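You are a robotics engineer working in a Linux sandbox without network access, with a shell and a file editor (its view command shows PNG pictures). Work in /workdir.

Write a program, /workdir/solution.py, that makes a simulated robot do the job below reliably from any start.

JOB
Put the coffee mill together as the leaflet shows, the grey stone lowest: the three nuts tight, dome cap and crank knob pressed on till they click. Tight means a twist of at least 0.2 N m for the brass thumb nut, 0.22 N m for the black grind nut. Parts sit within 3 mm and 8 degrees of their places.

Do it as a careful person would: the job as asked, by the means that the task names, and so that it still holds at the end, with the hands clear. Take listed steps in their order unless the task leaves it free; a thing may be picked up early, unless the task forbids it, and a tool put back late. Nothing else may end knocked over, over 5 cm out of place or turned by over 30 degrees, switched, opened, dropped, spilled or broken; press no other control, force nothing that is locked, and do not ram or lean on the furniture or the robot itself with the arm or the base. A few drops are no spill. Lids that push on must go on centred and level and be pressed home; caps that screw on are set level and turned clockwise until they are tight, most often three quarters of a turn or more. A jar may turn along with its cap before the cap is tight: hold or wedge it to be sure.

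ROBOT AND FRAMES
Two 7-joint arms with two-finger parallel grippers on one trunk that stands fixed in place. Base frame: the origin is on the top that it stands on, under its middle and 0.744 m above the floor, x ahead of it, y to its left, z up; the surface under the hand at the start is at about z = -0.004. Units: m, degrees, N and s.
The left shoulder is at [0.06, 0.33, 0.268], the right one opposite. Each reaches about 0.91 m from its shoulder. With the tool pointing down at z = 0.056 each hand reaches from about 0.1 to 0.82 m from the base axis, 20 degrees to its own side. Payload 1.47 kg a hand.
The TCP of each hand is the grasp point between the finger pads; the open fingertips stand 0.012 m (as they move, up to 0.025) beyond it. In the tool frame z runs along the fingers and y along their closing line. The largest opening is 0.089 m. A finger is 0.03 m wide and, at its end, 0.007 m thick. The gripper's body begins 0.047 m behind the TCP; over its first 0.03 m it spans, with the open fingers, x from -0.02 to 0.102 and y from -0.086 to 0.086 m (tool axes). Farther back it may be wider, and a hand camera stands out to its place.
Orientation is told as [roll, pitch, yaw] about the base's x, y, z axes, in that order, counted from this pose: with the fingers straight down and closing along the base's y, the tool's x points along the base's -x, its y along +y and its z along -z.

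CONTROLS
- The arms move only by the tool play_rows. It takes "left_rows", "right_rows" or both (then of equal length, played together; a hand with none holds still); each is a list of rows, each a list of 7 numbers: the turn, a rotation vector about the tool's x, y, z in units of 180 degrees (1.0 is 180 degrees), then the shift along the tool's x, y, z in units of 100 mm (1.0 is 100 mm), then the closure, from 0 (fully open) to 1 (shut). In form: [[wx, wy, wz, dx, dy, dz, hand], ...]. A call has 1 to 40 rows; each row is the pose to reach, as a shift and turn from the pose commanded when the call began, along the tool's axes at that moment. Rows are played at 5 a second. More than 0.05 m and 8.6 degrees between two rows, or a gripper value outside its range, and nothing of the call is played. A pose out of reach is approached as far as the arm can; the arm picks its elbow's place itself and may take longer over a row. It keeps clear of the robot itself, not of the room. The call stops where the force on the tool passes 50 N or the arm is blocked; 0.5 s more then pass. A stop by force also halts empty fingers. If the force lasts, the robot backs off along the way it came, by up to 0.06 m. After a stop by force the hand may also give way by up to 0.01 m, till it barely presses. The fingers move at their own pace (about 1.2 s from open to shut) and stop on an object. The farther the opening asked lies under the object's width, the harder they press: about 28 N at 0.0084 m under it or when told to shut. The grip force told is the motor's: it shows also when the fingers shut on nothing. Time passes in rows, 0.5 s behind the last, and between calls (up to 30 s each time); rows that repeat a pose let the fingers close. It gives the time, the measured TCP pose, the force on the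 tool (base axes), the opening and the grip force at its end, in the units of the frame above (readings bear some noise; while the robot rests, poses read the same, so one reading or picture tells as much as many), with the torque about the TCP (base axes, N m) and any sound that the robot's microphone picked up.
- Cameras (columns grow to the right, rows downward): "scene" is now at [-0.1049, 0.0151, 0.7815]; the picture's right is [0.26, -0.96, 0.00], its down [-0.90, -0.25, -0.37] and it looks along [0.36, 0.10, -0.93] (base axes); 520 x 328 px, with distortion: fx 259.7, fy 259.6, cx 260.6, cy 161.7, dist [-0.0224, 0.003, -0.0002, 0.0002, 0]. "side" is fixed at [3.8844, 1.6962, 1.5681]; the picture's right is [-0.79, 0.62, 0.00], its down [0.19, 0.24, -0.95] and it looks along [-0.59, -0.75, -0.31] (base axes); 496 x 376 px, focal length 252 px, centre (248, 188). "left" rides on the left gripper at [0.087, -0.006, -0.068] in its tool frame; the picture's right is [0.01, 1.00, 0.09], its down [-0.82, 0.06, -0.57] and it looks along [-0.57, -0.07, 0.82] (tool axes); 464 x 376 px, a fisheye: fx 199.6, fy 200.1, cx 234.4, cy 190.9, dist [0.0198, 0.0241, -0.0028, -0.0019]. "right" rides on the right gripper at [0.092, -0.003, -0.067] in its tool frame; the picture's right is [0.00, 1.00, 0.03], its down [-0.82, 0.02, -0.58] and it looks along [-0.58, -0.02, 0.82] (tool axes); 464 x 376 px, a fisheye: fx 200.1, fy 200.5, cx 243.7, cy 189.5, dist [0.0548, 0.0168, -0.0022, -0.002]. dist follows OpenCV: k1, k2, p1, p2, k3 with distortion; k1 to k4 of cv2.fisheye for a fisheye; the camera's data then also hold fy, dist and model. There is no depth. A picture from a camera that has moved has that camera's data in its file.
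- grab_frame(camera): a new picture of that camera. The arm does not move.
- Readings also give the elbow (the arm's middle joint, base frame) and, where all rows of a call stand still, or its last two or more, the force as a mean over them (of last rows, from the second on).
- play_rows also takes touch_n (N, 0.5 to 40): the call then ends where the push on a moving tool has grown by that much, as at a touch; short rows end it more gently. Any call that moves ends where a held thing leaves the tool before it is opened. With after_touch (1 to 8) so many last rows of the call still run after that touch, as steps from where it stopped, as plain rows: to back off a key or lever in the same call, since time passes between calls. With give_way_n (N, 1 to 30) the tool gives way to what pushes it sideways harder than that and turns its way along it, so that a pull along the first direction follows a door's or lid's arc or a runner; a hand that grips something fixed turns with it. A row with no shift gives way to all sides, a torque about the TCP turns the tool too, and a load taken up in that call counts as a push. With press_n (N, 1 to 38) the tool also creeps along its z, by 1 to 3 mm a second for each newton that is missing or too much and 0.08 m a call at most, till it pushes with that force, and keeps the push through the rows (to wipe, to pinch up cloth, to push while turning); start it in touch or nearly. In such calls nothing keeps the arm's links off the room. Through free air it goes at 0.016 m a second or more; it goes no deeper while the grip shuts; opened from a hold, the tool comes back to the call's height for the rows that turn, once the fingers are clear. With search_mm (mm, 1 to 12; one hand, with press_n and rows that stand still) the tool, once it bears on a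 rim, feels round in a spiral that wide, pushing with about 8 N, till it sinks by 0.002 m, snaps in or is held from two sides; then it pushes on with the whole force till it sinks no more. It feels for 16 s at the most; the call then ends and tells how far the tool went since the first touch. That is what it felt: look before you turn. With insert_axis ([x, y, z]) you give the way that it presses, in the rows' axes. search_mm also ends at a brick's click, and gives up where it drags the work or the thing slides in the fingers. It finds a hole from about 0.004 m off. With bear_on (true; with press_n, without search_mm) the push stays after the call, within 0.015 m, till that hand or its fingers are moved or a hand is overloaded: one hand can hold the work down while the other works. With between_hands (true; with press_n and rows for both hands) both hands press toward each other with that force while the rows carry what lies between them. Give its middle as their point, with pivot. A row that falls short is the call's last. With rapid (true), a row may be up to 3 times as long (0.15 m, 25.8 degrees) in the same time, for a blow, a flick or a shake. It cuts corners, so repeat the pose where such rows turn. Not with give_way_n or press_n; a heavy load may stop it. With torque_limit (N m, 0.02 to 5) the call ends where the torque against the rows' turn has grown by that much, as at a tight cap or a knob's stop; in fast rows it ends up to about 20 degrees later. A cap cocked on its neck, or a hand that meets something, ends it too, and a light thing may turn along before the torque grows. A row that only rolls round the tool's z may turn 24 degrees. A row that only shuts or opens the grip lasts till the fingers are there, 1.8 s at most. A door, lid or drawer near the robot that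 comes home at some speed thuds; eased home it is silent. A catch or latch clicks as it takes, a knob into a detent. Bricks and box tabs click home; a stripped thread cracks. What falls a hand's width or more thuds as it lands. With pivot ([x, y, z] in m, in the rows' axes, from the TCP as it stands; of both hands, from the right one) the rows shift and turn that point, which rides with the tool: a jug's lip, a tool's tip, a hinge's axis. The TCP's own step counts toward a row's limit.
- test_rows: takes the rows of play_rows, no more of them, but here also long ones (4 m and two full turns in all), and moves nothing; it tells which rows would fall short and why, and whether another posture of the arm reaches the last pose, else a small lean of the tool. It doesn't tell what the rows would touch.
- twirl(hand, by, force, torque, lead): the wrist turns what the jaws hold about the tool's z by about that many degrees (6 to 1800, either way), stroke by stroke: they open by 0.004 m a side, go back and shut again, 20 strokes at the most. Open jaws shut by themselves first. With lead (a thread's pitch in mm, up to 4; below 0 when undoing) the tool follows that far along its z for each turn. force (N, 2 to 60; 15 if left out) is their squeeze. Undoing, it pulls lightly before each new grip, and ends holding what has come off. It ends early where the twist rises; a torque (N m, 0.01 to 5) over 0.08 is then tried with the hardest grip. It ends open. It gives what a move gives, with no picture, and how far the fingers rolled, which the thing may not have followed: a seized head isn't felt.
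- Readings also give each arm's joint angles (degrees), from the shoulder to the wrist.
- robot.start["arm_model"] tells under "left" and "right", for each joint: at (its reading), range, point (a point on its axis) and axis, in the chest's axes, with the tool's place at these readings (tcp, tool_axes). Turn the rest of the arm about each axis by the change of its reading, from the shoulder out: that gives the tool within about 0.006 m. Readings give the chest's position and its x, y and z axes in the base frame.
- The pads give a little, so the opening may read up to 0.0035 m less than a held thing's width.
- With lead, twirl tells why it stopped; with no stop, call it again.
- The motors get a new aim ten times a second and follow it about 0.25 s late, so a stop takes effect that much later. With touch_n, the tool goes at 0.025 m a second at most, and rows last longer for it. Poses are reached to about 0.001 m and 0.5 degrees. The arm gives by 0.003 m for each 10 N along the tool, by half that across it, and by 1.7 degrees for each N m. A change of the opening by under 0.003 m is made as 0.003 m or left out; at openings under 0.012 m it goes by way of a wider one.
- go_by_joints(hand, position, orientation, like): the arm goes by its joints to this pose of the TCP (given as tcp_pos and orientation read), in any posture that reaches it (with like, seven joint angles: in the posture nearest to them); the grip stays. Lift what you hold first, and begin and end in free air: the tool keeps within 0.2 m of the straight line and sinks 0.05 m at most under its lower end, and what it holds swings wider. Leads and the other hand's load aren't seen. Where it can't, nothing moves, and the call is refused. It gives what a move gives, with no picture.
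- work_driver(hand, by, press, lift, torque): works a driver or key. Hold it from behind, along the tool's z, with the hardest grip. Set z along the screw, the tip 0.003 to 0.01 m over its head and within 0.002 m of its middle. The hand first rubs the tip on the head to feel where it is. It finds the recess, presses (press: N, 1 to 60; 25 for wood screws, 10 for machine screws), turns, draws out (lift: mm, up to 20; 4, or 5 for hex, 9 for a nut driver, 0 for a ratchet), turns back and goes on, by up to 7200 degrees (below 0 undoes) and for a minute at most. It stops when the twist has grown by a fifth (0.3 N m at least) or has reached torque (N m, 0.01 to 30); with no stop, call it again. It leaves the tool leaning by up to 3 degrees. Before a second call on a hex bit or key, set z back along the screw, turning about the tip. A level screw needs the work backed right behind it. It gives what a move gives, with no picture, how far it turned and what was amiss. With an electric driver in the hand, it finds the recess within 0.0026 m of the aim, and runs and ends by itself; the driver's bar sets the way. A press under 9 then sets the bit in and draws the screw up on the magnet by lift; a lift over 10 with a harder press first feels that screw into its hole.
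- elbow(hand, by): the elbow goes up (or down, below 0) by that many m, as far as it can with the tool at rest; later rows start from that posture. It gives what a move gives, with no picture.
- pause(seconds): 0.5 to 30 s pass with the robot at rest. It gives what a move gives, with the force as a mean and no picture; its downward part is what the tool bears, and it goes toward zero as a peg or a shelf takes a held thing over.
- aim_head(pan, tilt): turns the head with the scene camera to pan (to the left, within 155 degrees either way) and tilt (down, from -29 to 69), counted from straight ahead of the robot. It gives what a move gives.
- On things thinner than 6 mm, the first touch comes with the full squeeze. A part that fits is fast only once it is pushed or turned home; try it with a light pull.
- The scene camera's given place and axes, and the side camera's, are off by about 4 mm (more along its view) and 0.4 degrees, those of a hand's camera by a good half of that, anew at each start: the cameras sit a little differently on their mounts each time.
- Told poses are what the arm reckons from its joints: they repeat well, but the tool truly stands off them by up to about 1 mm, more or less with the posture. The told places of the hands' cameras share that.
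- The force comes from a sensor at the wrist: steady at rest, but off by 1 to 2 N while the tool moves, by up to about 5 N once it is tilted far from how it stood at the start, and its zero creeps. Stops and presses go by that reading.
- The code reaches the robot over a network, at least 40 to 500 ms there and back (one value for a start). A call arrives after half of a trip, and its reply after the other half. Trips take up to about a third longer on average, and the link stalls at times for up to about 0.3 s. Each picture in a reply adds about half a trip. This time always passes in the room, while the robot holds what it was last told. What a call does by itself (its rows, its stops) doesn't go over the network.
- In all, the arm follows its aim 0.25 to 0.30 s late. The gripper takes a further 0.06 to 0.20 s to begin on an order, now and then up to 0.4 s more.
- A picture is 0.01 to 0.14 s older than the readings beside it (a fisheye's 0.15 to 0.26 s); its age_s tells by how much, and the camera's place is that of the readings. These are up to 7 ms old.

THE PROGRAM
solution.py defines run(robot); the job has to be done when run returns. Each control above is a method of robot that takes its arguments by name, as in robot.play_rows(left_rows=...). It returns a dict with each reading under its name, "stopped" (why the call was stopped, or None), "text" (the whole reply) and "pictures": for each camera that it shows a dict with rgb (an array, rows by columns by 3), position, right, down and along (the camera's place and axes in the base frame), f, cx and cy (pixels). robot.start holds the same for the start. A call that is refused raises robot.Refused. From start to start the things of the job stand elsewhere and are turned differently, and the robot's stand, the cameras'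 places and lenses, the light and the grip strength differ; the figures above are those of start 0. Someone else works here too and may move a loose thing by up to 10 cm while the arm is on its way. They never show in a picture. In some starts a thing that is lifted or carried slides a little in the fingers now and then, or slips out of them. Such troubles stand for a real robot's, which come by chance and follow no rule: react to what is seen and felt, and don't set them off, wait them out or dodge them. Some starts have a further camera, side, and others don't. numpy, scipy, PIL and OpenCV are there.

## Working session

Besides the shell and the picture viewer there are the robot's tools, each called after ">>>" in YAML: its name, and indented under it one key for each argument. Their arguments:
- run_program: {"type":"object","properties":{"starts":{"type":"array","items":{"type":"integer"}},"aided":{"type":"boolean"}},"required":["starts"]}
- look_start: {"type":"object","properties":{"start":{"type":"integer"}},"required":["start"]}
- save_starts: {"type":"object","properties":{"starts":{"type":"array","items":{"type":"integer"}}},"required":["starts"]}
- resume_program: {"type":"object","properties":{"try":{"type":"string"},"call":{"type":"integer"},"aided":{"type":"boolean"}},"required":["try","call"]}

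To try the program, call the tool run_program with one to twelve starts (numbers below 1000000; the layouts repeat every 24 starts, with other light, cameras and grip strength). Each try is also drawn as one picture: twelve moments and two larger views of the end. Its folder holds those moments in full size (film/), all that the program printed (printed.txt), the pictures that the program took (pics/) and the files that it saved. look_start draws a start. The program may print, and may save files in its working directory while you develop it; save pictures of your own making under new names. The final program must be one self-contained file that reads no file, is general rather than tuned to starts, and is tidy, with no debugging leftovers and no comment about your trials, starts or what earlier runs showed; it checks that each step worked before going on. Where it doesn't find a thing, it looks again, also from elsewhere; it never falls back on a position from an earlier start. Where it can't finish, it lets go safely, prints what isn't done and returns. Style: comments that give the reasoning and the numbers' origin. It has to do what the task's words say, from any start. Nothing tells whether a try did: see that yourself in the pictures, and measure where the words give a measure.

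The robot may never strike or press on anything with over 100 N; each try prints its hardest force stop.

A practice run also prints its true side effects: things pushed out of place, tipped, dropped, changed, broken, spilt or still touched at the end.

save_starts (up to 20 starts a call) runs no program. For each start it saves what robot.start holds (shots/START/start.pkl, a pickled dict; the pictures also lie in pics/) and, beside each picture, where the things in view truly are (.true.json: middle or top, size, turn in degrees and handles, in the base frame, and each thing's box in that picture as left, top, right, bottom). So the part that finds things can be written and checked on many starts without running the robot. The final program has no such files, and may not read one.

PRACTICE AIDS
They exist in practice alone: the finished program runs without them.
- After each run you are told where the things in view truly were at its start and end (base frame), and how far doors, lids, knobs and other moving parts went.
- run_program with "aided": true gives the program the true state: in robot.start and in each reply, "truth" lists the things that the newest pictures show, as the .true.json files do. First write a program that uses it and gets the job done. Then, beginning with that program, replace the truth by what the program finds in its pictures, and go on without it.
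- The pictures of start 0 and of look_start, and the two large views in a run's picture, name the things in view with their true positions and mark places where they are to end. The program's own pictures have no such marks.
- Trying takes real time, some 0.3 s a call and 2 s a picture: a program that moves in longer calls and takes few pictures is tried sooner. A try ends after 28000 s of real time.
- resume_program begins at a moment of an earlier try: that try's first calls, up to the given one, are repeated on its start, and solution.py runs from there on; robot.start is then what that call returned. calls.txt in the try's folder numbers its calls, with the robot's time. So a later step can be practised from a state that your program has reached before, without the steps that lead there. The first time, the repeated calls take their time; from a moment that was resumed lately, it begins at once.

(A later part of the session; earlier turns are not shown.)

```bash
cd /workdir && wc -l src/*.py && cat src/j_job.py
```

```text
   103 src/a_geom.py
   130 src/b_shape.py
   260 src/c_view.py
   206 src/d_arm.py
    62 src/devlog.py
   150 src/e_parts.py
   173 src/f_scene.py
   202 src/g_world.py
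   209 src/h_find.py
   244 src/i_plan.py
   566 src/j_job.py
  2305 total
from i_plan import *  # DEV

# ----------------------------------------------------------------------------
# The job
# ----------------------------------------------------------------------------


class Moved(Trouble):
    """A part is not where the plan took it to be."""


class Job:
    TIGHT = 0.32  # N m: the 0.2 and 0.22 asked for, and half as much again
    LEAST_TIGHT = 0.26  # N m: still enough where the fingers slip on the nut before that
    # Bearing, distance and height of an idle hand. The shoulder's link juts out to the
    # arm's inner side; with the arm turned this far back it is out of the other one's way.
    PARK = 135, 400, 420
    # Bearing, distance and wrist turn for the survey. The hand hides what is behind its
    # camera, so it is turned to and fro until every place shows from at least two of them.
    OUTLOOKS = ((42, 500, 0), (14, 500, 0), (-14, 500, 0), (-42, 500, 0),
                (-65, 265, -70), (-30, 265, -30), (20, 265, 30), (55, 300, 90), (120, 300, -90))
    # The hand's tilts and distances for a look at something. How a part lies shows best from low down.
    CLOSE_UP = (25, 70), (10, 70), (0, 100), (-25, 170), (-45, 200)
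    OVERVIEW = (0, 230), (20, 230), (-25, 300), (-45, 330)
    ROTOR = 'sleeve', 'white stone', 'worm', 'crank'
    DRAG = 4.5  # the grind nut drags the rotor clockwise by 3 to 7 degrees, so that is set back beforehand

    def __init__(self, robot):
        self.robot = robot
        self.arms = [Arm(robot, name) for name in ('left', 'right')]
        self.world = self.planner = None
        self.active = None  # the arm that is not parked
        self.decoys = []  # what was taken for a part, but was not there to be gripped
        self.load = None  # the part in its fingers, and the tool's pose in the part's frame

    # Getting about

    def park(self):
        arm = self.active
        if arm and self.world:
            bearing, distance, height = self.PARK
            self.travel(arm, arm.from_polar(bearing * arm.outward, distance, height, 0, 0), empty_hand(arm.opening))
        elif arm:
            arm.sweep(*self.PARK)
        self.active = None

    def use(self, arm):
        """Only one arm is over the table at a time."""
        if arm is not self.active:
            self.park()
            self.active = arm

    def way_to(self, arm, goal, hand):
        """A way that is clear of the things and of the robot itself, or None."""
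        for way in itertools.islice(self.world.routes(arm, arm.aim, goal, hand), 3):
            self.use(arm)
            if arm.allows([arm.aim, *way, goal]):
                return way
        return None

    def travel(self, arm, goal, hand, opening=None):
        # The robot tests rows, in which the elbow drifts; by the joints it may get through all the same.
        way = self.way_to(arm, goal, hand) or next(self.world.routes(arm, arm.aim, goal, hand), None)
        if way is None:
            log('noway', arm.name, arm.polar(arm.aim), arm.polar(goal), len(list(self.world.routes(arm, arm.aim, goal, hand))))  # DEV
            raise NoWay('there is no clear way')
        arm.go_straight(way[0])
        for pose in way[1:]:
            arm.hop(pose)
        if opening is not None and abs(arm.opening - opening) > 3:
            arm.grip(opening)
        arm.go_straight(goal)

    def go(self, arm, goal, opening):
        """Takes the empty hand to the goal, with the fingers that far open."""
        self.use(arm)
        self.travel(arm, goal, empty_hand(arm.opening, opening), opening)

    def easiest(self, choices, opening, least=10):
        """Of (arm, tool pose) choices, those that the empty hand can go to, the easiest first."""
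        costs = [(self.planner.strain(arm, tool, opening, opening, least) + 2 * (arm is not self.active)
                  + norm(rotation_vector(inverse(arm.aim) @ tool)) / 150, (arm, tool)) for arm, tool in choices]
        for cost, (arm, tool) in sorted(costs, key=first_item):
            if cost < np.inf and self.way_to(arm, tool, empty_hand(arm.opening, opening)):
                yield arm, tool

    def reach_for(self, point, opening, above, arms=None):
        """Brings an upright hand over the point; returns the arm and the pose with the fingertips on the point."""
        self.planner.redraw(())
        tools = [tool_pose(point + UP * (fingertip(opening) + above), side) for side in range(0, 360, 30)]
        for arm, tool in self.easiest(itertools.product(arms or self.arms, tools), opening, 6):
            self.go(arm, tool, opening)
            return arm, shift(z=-above) @ tool
        raise Trouble('it is out of reach')

    # Looking

    def get_ready(self):
        for arm in self.arms:
            arm.play(arm.line(shift(z=max(0, 400 - arm.aim[2, 3])) @ arm.aim))
        for arm in sorted(self.arms, key=lambda arm: -arm.aim[1, 3] * arm.outward):
            self.use(arm)
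            for bearing in max(arm.polar(arm.aim)[0] * arm.outward, -10) + np.array([0, 25, 50]):
                with suppress(Trouble):
                    arm.hop(arm.from_polar(bearing * arm.outward, *self.PARK[1:], 0, 0))
                    break

    def survey(self, steps=(0,)):
        """Pictures of the whole table, from two arcs about each shoulder, over the top of the leaflet."""
        views = []
        for arm in self.arms:
            self.park()
            self.use(arm)
            arm.grip(FULL_OPENING)
            for bearing, distance, twist in self.OUTLOOKS:
                for step in steps:
                    arm.sweep(bearing, distance + step, World.TALLEST + 50, twist, -25)
                    views.append(arm.look())
        return views

    def look_at(self, point, stances, count=3):
        """Pictures of a point from different sides, each in the first of the stances that there is room for."""
< truncated lines 174-321 >
....sides) <= 4 and kind.name != 'crank' or part.rest % 180:
            held[:3, :3] = grasp.hold[:3, :3].T  # flat faces are squared up by the fingers
        held[1, 3] = -held[1, 2] * kind.height / 2  # and every part is centred
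        self.load = part, inverse(held)
        if arm.opening < 3 and kind.name != 'washer':  # the thin washer is easily missed
            self.decoys.append(Part(kind, part.pose))
        part.pose = None
        self.check_load(arm)
        log_held(self, arm, 'gripped')  # DEV
        arm.rise(30, 10)

    def check_load(self, arm):
        part, hold = self.load
        if not -5 < arm.opening - part.kind.span(hold) < 3:  # the pads give by up to 3.5 mm
            raise Trouble('it is not held')

    def carry(self, arm, pose):
        """Takes the held part to the pose; returns the hold as it is on arrival."""
        part, hold = self.load
        self.world.redraw()
        self.travel(arm, pose @ hold, laden_hand(part.kind, hold))
        self.check_load(arm)
        self.load = part, hold_seen(arm.look(), part.kind, hold)
        log_held(self, arm, 'arrived', hold)  # DEV
        return self.load[1]

    def let_go(self, arm, pose):
        (part, hold), self.load = self.load, None
        arm.grip(max(arm.opening, part.kind.span(hold)) + 10)
        part.pose, part.last_seen = pose, arm.tool[:3, 3]
        return part

    def set_down(self, arm, pose):
        L.tag = 'set ' + self.load[0].kind.name  # DEV
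        hold = self.carry(arm, shift(z=30) @ pose)
        arm.go_straight(shift(z=25) @ pose @ hold)
        arm.feel(shift(z=-8) @ pose @ hold, 3, 4)
        self.let_go(arm, pose).settle(self.world.table_z)
        arm.rise(HOVER, 15)

    def free_hand(self):
        """Sets down what is held, if that can be done, and draws the hand back."""
        arm = self.active
        if arm is None:
            return
        if self.load and arm.opening > 5:
            part, hold = self.load
            try:
                self.check_load(arm)
                arm.feel(shift(z=HOVER) @ arm.aim, 12)
                self.planner.redraw(())
                pose = self.planner.resting_place(Part(part.kind, arm.tool @ inverse(hold)), arm, hold)
                if pose is not None:
                    return self.set_down(arm, pose)
            except Trouble:
                pass
            if self.load and arm.opening > 5:
                arm.feel(shift(z=self.world.table_z - arm.aim[2, 3]) @ arm.aim)
        if self.load:
            self.let_go(arm, None)
        elif arm.closure == 1 and arm.opening > 5:
            arm.grip(arm.opening + 10)
        if arm.aim[2, 3] < World.TALLEST - HOVER:
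            arm.play(arm.line(shift(z=HOVER) @ arm.aim, 15))

    # Mounting

    def seats(self, kind):
        """The poses in the mill's frame that the part may be lowered to."""
        scale = self.world.scale
        if kind.name == 'drawer':
            places = [shift(0, (FRONT + DRAWER_HALF - DRAWER_OUT) * scale, kind.seat + 1)]
        elif kind.name == 'thumb nut':
            taken = [apply(inverse(self.world.mill), part.middle)[0] for part in self.world.mounted]
            places = [shift(x * scale, 0, kind.seat) for x in (STUD_X, -STUD_X) if all(x * other < 900 for other in taken)]
        elif kind.name == 'knob':
            places = [turn(z=self.crank_turn()) @ shift(CRANK_PIN * scale, 0, kind.seat)]
        else:
            places = [shift(z=kind.seat) @ turn(z=self.DRAG if kind.name in self.ROTOR else 0)]
        start = 0 if kind.period else -azimuth((self.world.mill @ places[0])[:3, 0])
        return [place @ turn(z=start + yaw) for place in places for yaw in range(0, 360, kind.period or 15)]

    def thread_on(self, arm, seat):
        """Lowers the held part over its spindle, stud or pin, and lets go of it."""
        part, _ = self.load
        kind = part.kind
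        L.tag = 'put ' + kind.name  # DEV
        clear = self.world.support(seat[:3, 3]) - seat[2, 3] + 6
        hold = self.carry(arm, shift(z=clear + 8) @ seat)
        tool = shift(z=kind.short) @ seat @ hold
        arm.go_straight(shift(z=clear) @ seat @ hold)
        # The holes leave 0.6 mm all round, about as much as the cameras are off.
        # So where the part comes to bear too early, the hand feels round for the hole.
        for spiral in (3, 3, 5, 7, None):
            arm.feel(shift(z=tool[2, 3] - 3 - arm.aim[2, 3]) @ arm.aim)
            self.check_load(arm)
            if arm.tool[2, 3] - tool[2, 3] > 3.5 and spiral:
                arm.play([arm.aim] * 3, press_n=6, search_mm=spiral, insert_axis=(-arm.aim[2, :3]).tolist())
            log('gap', kind.name, spiral, (arm.tool - tool)[:3, 3])  # DEV
            if arm.tool[2, 3] - tool[2, 3] <= 3.5:
                break
        else:
            raise Trouble('it does not go down to its seat')
        log_held(self, arm, 'seated')  # DEV
        self.let_go(arm, self.world.mill @ inverse(arm.mill) @ seat)

    def slide_drawer(self, arm, entry):
        part, _ = self.load
        L.tag = 'put drawer'  # DEV
        scale, inward = self.world.scale, entry[:3, 1]
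        hold = self.carry(arm, shift(z=25) @ entry)
        arm.go_straight(shift(z=15) @ entry @ hold)
        arm.feel(shift(z=-6) @ entry @ hold, 3, 3)
        start = shift(z=0.7) @ arm.aim
        arm.move([shift(z=4) @ start, start])  # so short a move alone would be left out
        # The slot leaves about 1.2 mm on either side and above. Where an edge catches, try beside it.
        for aside, higher in ((0, 0), (0, -0.7), (1.5, -0.3), (-1.5, -0.3), (0, 1), (3, 0), (-3, 0)):
            lane = shift(*entry[:3, 0] * aside + UP * higher) @ start
            arm.go_straight(lane, 10)
            if arm.feel(shift(*inward * (DRAWER_OUT - DRAWER_IN) * scale) @ lane, 6, 3) < 6:
                break
        else:
            arm.go_straight(start, 10)
            raise Trouble('it does not go into its slot')
        home = shift(*inward * DRAWER_OUT * scale - UP) @ entry
        sticks_out = inward @ (home - arm.tool @ inverse(hold))[:3, 3]
        self.let_go(arm, self.world.mill @ inverse(arm.mill) @ home)
        # The fingers are now at the mill's front. They take the drawer anew by its end, and then by its knob.
        for back, stroke in ((31 * scale, 31 * scale), (19 * scale, sticks_out - 31 * scale + 4)):
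            arm.go_straight(shift(*-inward * back) @ arm.aim)
            arm.grip(0)
            gripped, goal = arm.tool, shift(*inward * stroke) @ arm.aim
            if arm.feel(goal, 6, 3) > 5.5:
                arm.feel(goal, 12, 2)  # with much more, the fingers would slide
            sticks_out -= inward @ (arm.tool - gripped)[:3, 3]
            log('drawer out', round(sticks_out, 1), round(arm.opening, 1))  # DEV
            arm.grip(part.kind.width + 10)
        arm.go_straight(shift(*-inward * 12) @ arm.aim)
        if sticks_out > 2.5:
            part.pose = shift(*-inward * sticks_out) @ part.pose
            raise Trouble('it does not shut')

    def turning_room(self, part):
        """The arm with the longest free stroke about a nut: (arm, tool at its start, degrees)."""
        self.planner.redraw([part])
        width, strokes = part.kind.width, []
        for arm in self.arms:
            point = apply(arm.mill @ inverse(self.world.mill) @ part.pose, UP * (3 + fingertip(width)))
            tools = [tool_pose(point, azimuth(point - arm.shoulder) + twist) for twist in range(150, -151, -10)]
            for free, run in itertools.groupby(tools, lambda tool: self.planner.strain(
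                    arm, tool, width, width + 10) < np.inf):
                run = list(run)[1:-1]
                if free and len(run) > 3:
                    strokes.append((arm, run[0], 10 * (len(run) - 1)))
        for arm, tool, stroke in sorted(strokes, key=lambda found: -found[2] - 50 * (found[0] is self.active)):
            while stroke >= 30 and self.way_to(arm, tool, empty_hand(width + 10)):
                if self.way_to(arm, tool @ turn(z=stroke), empty_hand(width + 10)):
                    return arm, tool, stroke
                stroke -= 30
        raise Trouble('there is no room to turn it')

    def screw_down(self, part):
        """Runs a nut down its thread of 1 mm pitch, stroke by stroke, and pulls it tight."""
        kind = part.kind
        L.tag = 'screw ' + kind.name  # DEV
        arm, seated, stroke = self.turning_room(part)
        self.go(arm, shift(z=30) @ seated, kind.width + 10)
        start = shift(z=kind.short) @ seated
        if arm.feel(start, 5) > 2:
            raise Trouble('the fingers do not get round it')
        angles, slack = np.linspace(0, stroke, int(np.ceil(stroke / 20)) + 1), []
        for _ in range(int(12 * 360 / stroke)):  # over twice the turns that the thread takes
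            slack.append(arm.twist)
            arm.grip(0)
            if not -5 < arm.opening - kind.width < 3:
                raise Trouble('it is not on its thread')
            sink = min(1 / 360, (start[2, 3] - seated[2, 3]) / stroke)
            if arm.play([start @ turn(z=angle) @ shift(z=sink * angle) for angle in angles[1:]], torque_limit=0.15):
                left = stroke - rotation_vector(inverse(start) @ arm.aim @ turn(z=10))[2] % 360 + 10
                if self.pull_tight(arm, np.median(slack), left + 10):
                    return arm.grip(kind.width + 10)
            arm.grip(kind.width + 10)
            start = start @ shift(z=sink * stroke)
            turned = rotation_vector(inverse(start) @ arm.aim @ turn(z=10))[2] % 360 - 10
            arm.move([start @ turn(z=angle) for angle in np.linspace(turned, 0, int(turned / 20) + 2)[1:]])
        raise Trouble('it does not get tight')

    def pull_tight(self, arm, slack, room):
        """After a stop the arm springs back, so the last of the turn is made in small steps."""
        twists, most = [], 0.0
        while len(twists) < min(room, 90) / 3 and most < self.TIGHT:
            arm.play([arm.aim @ turn(z=3)])
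            twists.append(arm.twist - slack)
            most = max(most, sum(twists[-3:]) / 3)  # single readings scatter by 0.03 N m
        log('twists', np.array(twists), slack)  # DEV
        return most >= (self.LEAST_TIGHT if len(twists) >= 30 else self.TIGHT)

    def press_home(self, part):
        """A part slides in the fingers before it clicks, so the shut fingertips push on its top."""
        L.tag = 'press ' + part.kind.name  # DEV
        top = apply(self.active.mill @ inverse(self.world.mill) @ part.pose, UP * part.kind.height)
        arm, tool = self.reach_for(top, 0, 15)
        arm.feel(shift(z=-5) @ tool, 4, 3)
        first_touch = arm.tool[2, 3]
        for force in (12, 18, 24, 30, 38):
            arm.feel(shift(z=-22) @ tool, force, 1.5)
            clicked = 'snap' in str(arm.reply.get('heard'))
            log('press', force, first_touch - tool[2, 3], arm.tool[2, 3] - tool[2, 3], arm.reply.get('heard'))  # DEV
            if clicked:
                return
        raise Trouble('it does not click')

    def crank_turn(self):
        """How far the mounted crank is turned from its place."""
        L.tag = 'crank'  # DEV
        crank = next(part for part in self.world.mounted if part.kind.name == 'crank')
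        views = self.look_at(apply(crank.pose, [50, 0, 10]), self.CLOSE_UP[2:], 2)
        if not views:
            raise Trouble('the crank cannot be seen')

        def posed(view, angle):
            return view.arm.mill @ turn(z=angle) @ shift(z=crank.kind.seat)

        rough = max(range(-60, 61), key=lambda angle: sum(
            outline_support([view], crank.kind.shape, posed(view, angle)) for view in views))
        fine, = fit(lambda q: [(view, crank.kind.shape, inverse(view.camera) @ posed(view, rough + q[0]), ())
                                    for view in views], [1.0], (2, 1.5, 1.5))
        crank.pose = self.world.mill @ turn(z=rough + fine) @ shift(z=crank.kind.seat)
        log_part('crank', crank, rough + fine)  # DEV
        return rough + fine

    def carry_out(self, plan):
        log('PLAN', plan.part.kind.name, plan.grasp.arm.name, 'mount' if plan.mounts else plan.goal[:2, 3], round(plan.grasp.cost, 1), plan.grasp.arm.polar(plan.part.pose @ plan.grasp.hold), plan.grasp.arm.polar(self.world.mill @ plan.goal @ plan.grasp.hold))  # DEV
        arm, goal, at = plan.grasp.arm, self.world.mill @ plan.goal, plan.grasp.tool
        try:
            self.pick(plan.part, plan.grasp)
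            at = goal @ plan.grasp.hold
            if not plan.mounts:
                return self.set_down(arm, goal)
            (self.slide_drawer if plan.part.kind.name == 'drawer' else self.thread_on)(arm, arm.mill @ plan.goal)
        except Trouble as trouble:
            if 'left the tool' not in str(trouble):  # a slip says nothing against the plan
                self.planner.setbacks.append((arm, at))
            raise
        self.world.loose.remove(plan.part)
        self.world.mounted.append(plan.part)

    def persist(self, step, done, tries):
        """Repeats a step until it is done; gives up after so many troubles."""
        for _ in range(4 * tries):
            try:
                step()
                if done():
                    return
            except (Trouble, self.robot.Refused) as trouble:
                log('TROUBLE', L.tag, repr(trouble))  # DEV
                self.free_hand()
                tries -= 0.5 if isinstance(trouble, Moved) else 1
                if tries <= 0:
                    raise
        raise Trouble('it gets no nearer to its place')

    def mount(self, part):
        seats, self.planner.setbacks = self.seats(part.kind), []

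        def advance():
            for lost in self.world.loose:
                if lost.pose is None and (lost is part or lost.last_seen is not None):
                    self.find(lost)
            plan = self.planner.next_move(part, seats)
            if plan is None:
                self.planner.setbacks = []
                raise Trouble('no hand can bring it to its place')
            self.carry_out(plan)

        self.persist(advance, lambda: part in self.world.mounted, 10)
        fasten = {'thumb nut': self.screw_down, 'grind nut': self.screw_down,
                  'cap': self.press_home, 'knob': self.press_home}.get(part.kind.name)
        if fasten:
            self.persist(lambda: fasten(part), lambda: True, 3)
        self.free_hand()
        log_state(self)  # DEV


def run(robot):
    robot = Counting(robot)  # DEV
    job, to_do = Job(robot), [kind.name for kind in KINDS]
    try:
        job.take_stock()
        for part in list(job.world.loose):
            job.mount(part)
            to_do.remove(part.kind.name)
    except (Trouble, robot.Refused) as trouble:
        print(f'Stopped at the {to_do[0]}: {trouble}. Not done: {", ".join(to_do)}.')
    with suppress(Trouble):
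        job.park()
    log_end(job)  # DEV
```

```bash
cd /workdir && sed -n 118,285p src/j_job.py
```

```text
                    views.append(arm.look())
        return views

    def look_at(self, point, stances, count=3):
        """Pictures of a point from different sides, each in the first of the stances that there is room for."""
        self.planner.redraw(())
        sides, views = range(0, 360, 30), []
        for _ in range(count):
            choices = itertools.chain.from_iterable(self.easiest(
                [(arm, tool_pose(point, side, tilt) @ shift(z=-distance)) for arm in self.arms for side in sides],
                FULL_OPENING) for tilt, distance in stances)
            for arm, tool in itertools.islice(choices, 3):
                with suppress(NoWay):
                    self.go(arm, tool, FULL_OPENING)
                    views.append(arm.look())
                    sides = [side for side in sides if abs(wrap(side - side_and_tilt(tool)[0])) > 80]
                    break
        return views

    def measure_mill(self, survey):
        """Calibrates each hand's camera on the mill, from all round it and by touching the spindle."""
        world, spindle_tops = self.world, {}
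        views = [view for arm in self.arms
                 for view in nearest_views([view for view in survey if view.arm is arm], world.mill[:3, 3], 3)]
        tip = apply(world.mill, UP * SPINDLE_TOP * world.scale)
        for arm in reversed(self.arms):
            bearing = azimuth(tip - arm.shoulder)
            for twist, tilt in ((-135, 0), (-45, -30), (45, 0), (135, -30), (135, 20), (-45, 20)):
                choices = [(arm, tool_pose(tip + UP * 35, bearing + twist + more, tilt)) for more in (0, -20, 20)]
                for _, tool in self.easiest(choices, FULL_OPENING):
                    self.go(arm, tool, FULL_OPENING)
                    views.append(arm.look())
                    break
            try:
                _, tool = self.reach_for(tip, 0, 20, [arm])
            except Trouble:
                continue  # this arm will not work at the mill
            if arm.feel(shift(z=-15) @ tool, 3, 3) > 0.5:
                spindle_tops[arm] = arm.tool[2, 3] - fingertip(0)
            arm.rise(25)
        world.scale = calibrate(views, self.arms, world.mill, world.scale, spindle_tops)
        world.mill = between(*(arm.mill for arm in self.arms), 0.5)

    def take_stock(self):
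        L.tag = 'survey'  # DEV
        if restore(self, Planner): return  # DEV
        self.get_ready()
        for steps in ((0, 40), (60, 100)):
            pairs = self.survey(steps)
            support, mill, scale = find_slab(pairs[::2], BODY, 'dark', -4.0, (15, 15, 4, 5, 0.04))
            if support > 0.3:
                break
        else:
            raise Trouble('the mill was not found')
        world = self.world = World(pairs, mill, scale)
        self.planner, views = Planner(world, self.arms, self.way_to), pairs[::2]
        L.tag = 'calibrate'  # DEV
        self.measure_mill(views)
        world.board = find_board(views, BOARD.scaled(world.scale), world.table_z)
        world.loose = [Part(kind.scaled(world.scale)) for kind in KINDS]
        world.redraw()
        # Big parts first, and plain ones before doubtful ones: each one found rules out its place.
        by_size = sorted(world.loose, key=lambda part: -np.prod(np.ptp(part.kind.shape.points, axis=0)[:2]))
        for part in by_size:
            score, pose = search(views, world, part.kind)
            part.pose = pose if score > PLAIN_MATCH else None
            log_part('seen', Part(part.kind, pose), score)  # DEV
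        for part in by_size:
            if part.kind.name in ON_BOARD and world.board is not None:
                self.confirm(part, views, (apply(world.board, [ON_BOARD[part.kind.name] * world.scale, 0, 0]), 35))
            self.confirm(part, views)
        log_state(self)  # DEV

    def confirm(self, part, views, near=None):
        """Finds the part in the pictures and makes sure of it from close by."""
        L.tag = 'confirm ' + part.kind.name  # DEV
        fallen, wrong = part.last_seen is not None, []
        for askew in sorted({False, fallen}):
            for _ in range(3):
                if part.pose is not None:
                    return True
                score, pose = search(views, self.world, part.kind, near, wrong + self.decoys, askew)
                log_part('guess' + '/' * askew, Part(part.kind, pose), score)  # DEV
                if score < WEAK_MATCH * 0.7:
                    break
                wrong.append(Part(part.kind, pose))
                spot = wrong[-1].middle
                close = self.look_at(spot, self.CLOSE_UP, 2 + fallen) or nearest_views(views, spot, 3)
                self.recognise(part, close, spot, part.kind.rests, fallen and len(close) > 1)
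        return part.pose is not None

    def recognise(self, part, views, spot, rests, fallen=False):
        """Takes the part's pose from close pictures, or forgets it if the part is not at the spot."""
        score, pose = examine(views, self.world, part.kind, spot, rests, fallen)
        log_part('close', Part(part.kind, pose), score)  # DEV
        if len(rests) > 1 or fallen: log('   tries', [(round(e), round(lean_of(p))) for e, p in L.tries])  # DEV
        part.pose = pose if score > WEAK_MATCH else None

    def find(self, part):
        """Looks for a part where it was last, and then all over the table."""
        L.tag = 'find ' + part.kind.name  # DEV
        if part.last_seen is not None:
            spot = np.r_[part.last_seen[:2], self.world.table_z]
            if self.confirm(part, self.look_at(spot, self.OVERVIEW), (spot, 200)):
                part.hard_to_see = norm(part.middle - part.last_seen) < 5
                return
        views = self.survey((np.random.default_rng(int(self.arms[0].reply['clock'])).uniform(0, 80),))
        self.world.redraw()
        if not self.confirm(part, views):
            self.decoys = []
            raise Trouble('it was not found')

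    # Taking parts and setting them down

    def check_place(self, part, view):
        """Corrects the part's pose by a picture from above its grasp."""
        planned = part.pose
        self.recognise(part, [view], part.middle, [part.rest])
        if part.pose is None:
            raise Moved('it is no longer there')
        # Of the turns that look alike, take the one that the plan was made for.
        turned = azimuth(part.pose[:3, 1]) - azimuth(planned[:3, 1])
        error = wrap(turned, part.kind.period_at(part.rest) or 1e-6)
        # One picture is too little to tell that it lies the other way round.
        part.pose = turn_about(part.middle, error - turned) @ part.pose if abs(error) < 150 else None
        if abs(error) > 10 or norm(part.middle - part.last_seen) > 5:
            raise Moved('it lies otherwise')

    def pick(self, part, grasp):
        arm, kind, planned = grasp.arm, part.kind, part.pose
        L.tag = 'pick ' + kind.name  # DEV
        self.world.redraw()
        self.go(arm, shift(z=HOVER) @ grasp.tool, grasp.opening)
        by_sight = not part.hard_to_see and not self.world.askew(part)
        part.hard_to_see, part.last_seen = False, part.middle
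        views = [arm.look()]
        if by_sight:
            self.check_place(part, views[0])
        tool = part.pose @ inverse(planned) @ grasp.tool
        arm.go_straight(shift(z=HOVER - 5) @ tool)
        if arm.feel(tool, 5) > 3:
            part.pose = None
            raise Trouble('the hand met something on its way down')
        views.append(arm.look())
        part.pose = refine(views, kind, part.pose, 1.0) if by_sight else planned
        log_part('final', part, outline_support(views[1:], kind.shape, part.pose))  # DEV
        # From so low only its edges tell: they come to 0.35 and more, and without it to about 0.1.
        if by_sight and outline_support(views[1:], kind.shape, part.pose) < 0.25:
            part.pose = None
            raise Moved('it is not between the fingers')
        arm.grip(0)
        held = inverse(arm.tool) @ part.pose
        if len(kind.sides) <= 4 and kind.name != 'crank' or part.rest % 180:
            held[:3, :3] = grasp.hold[:3, :3].T  # flat faces are squared up by the fingers
        held[1, 3] = -held[1, 2] * kind.height / 2  # and every part is centred
        self.load = part, inverse(held)
        if arm.opening < 3 and kind.name != 'washer':  # the thin washer is easily missed
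            self.decoys.append(Part(kind, part.pose))
        part.pose = None
        self.check_load(arm)
        log_held(self, arm, 'gripped')  # DEV
        arm.rise(30, 10)

    def check_load(self, arm):
        part, hold = self.load
        if not -5 < arm.opening - part.kind.span(hold) < 3:  # the pads give by up to 3.5 mm
            raise Trouble('it is not held')
```

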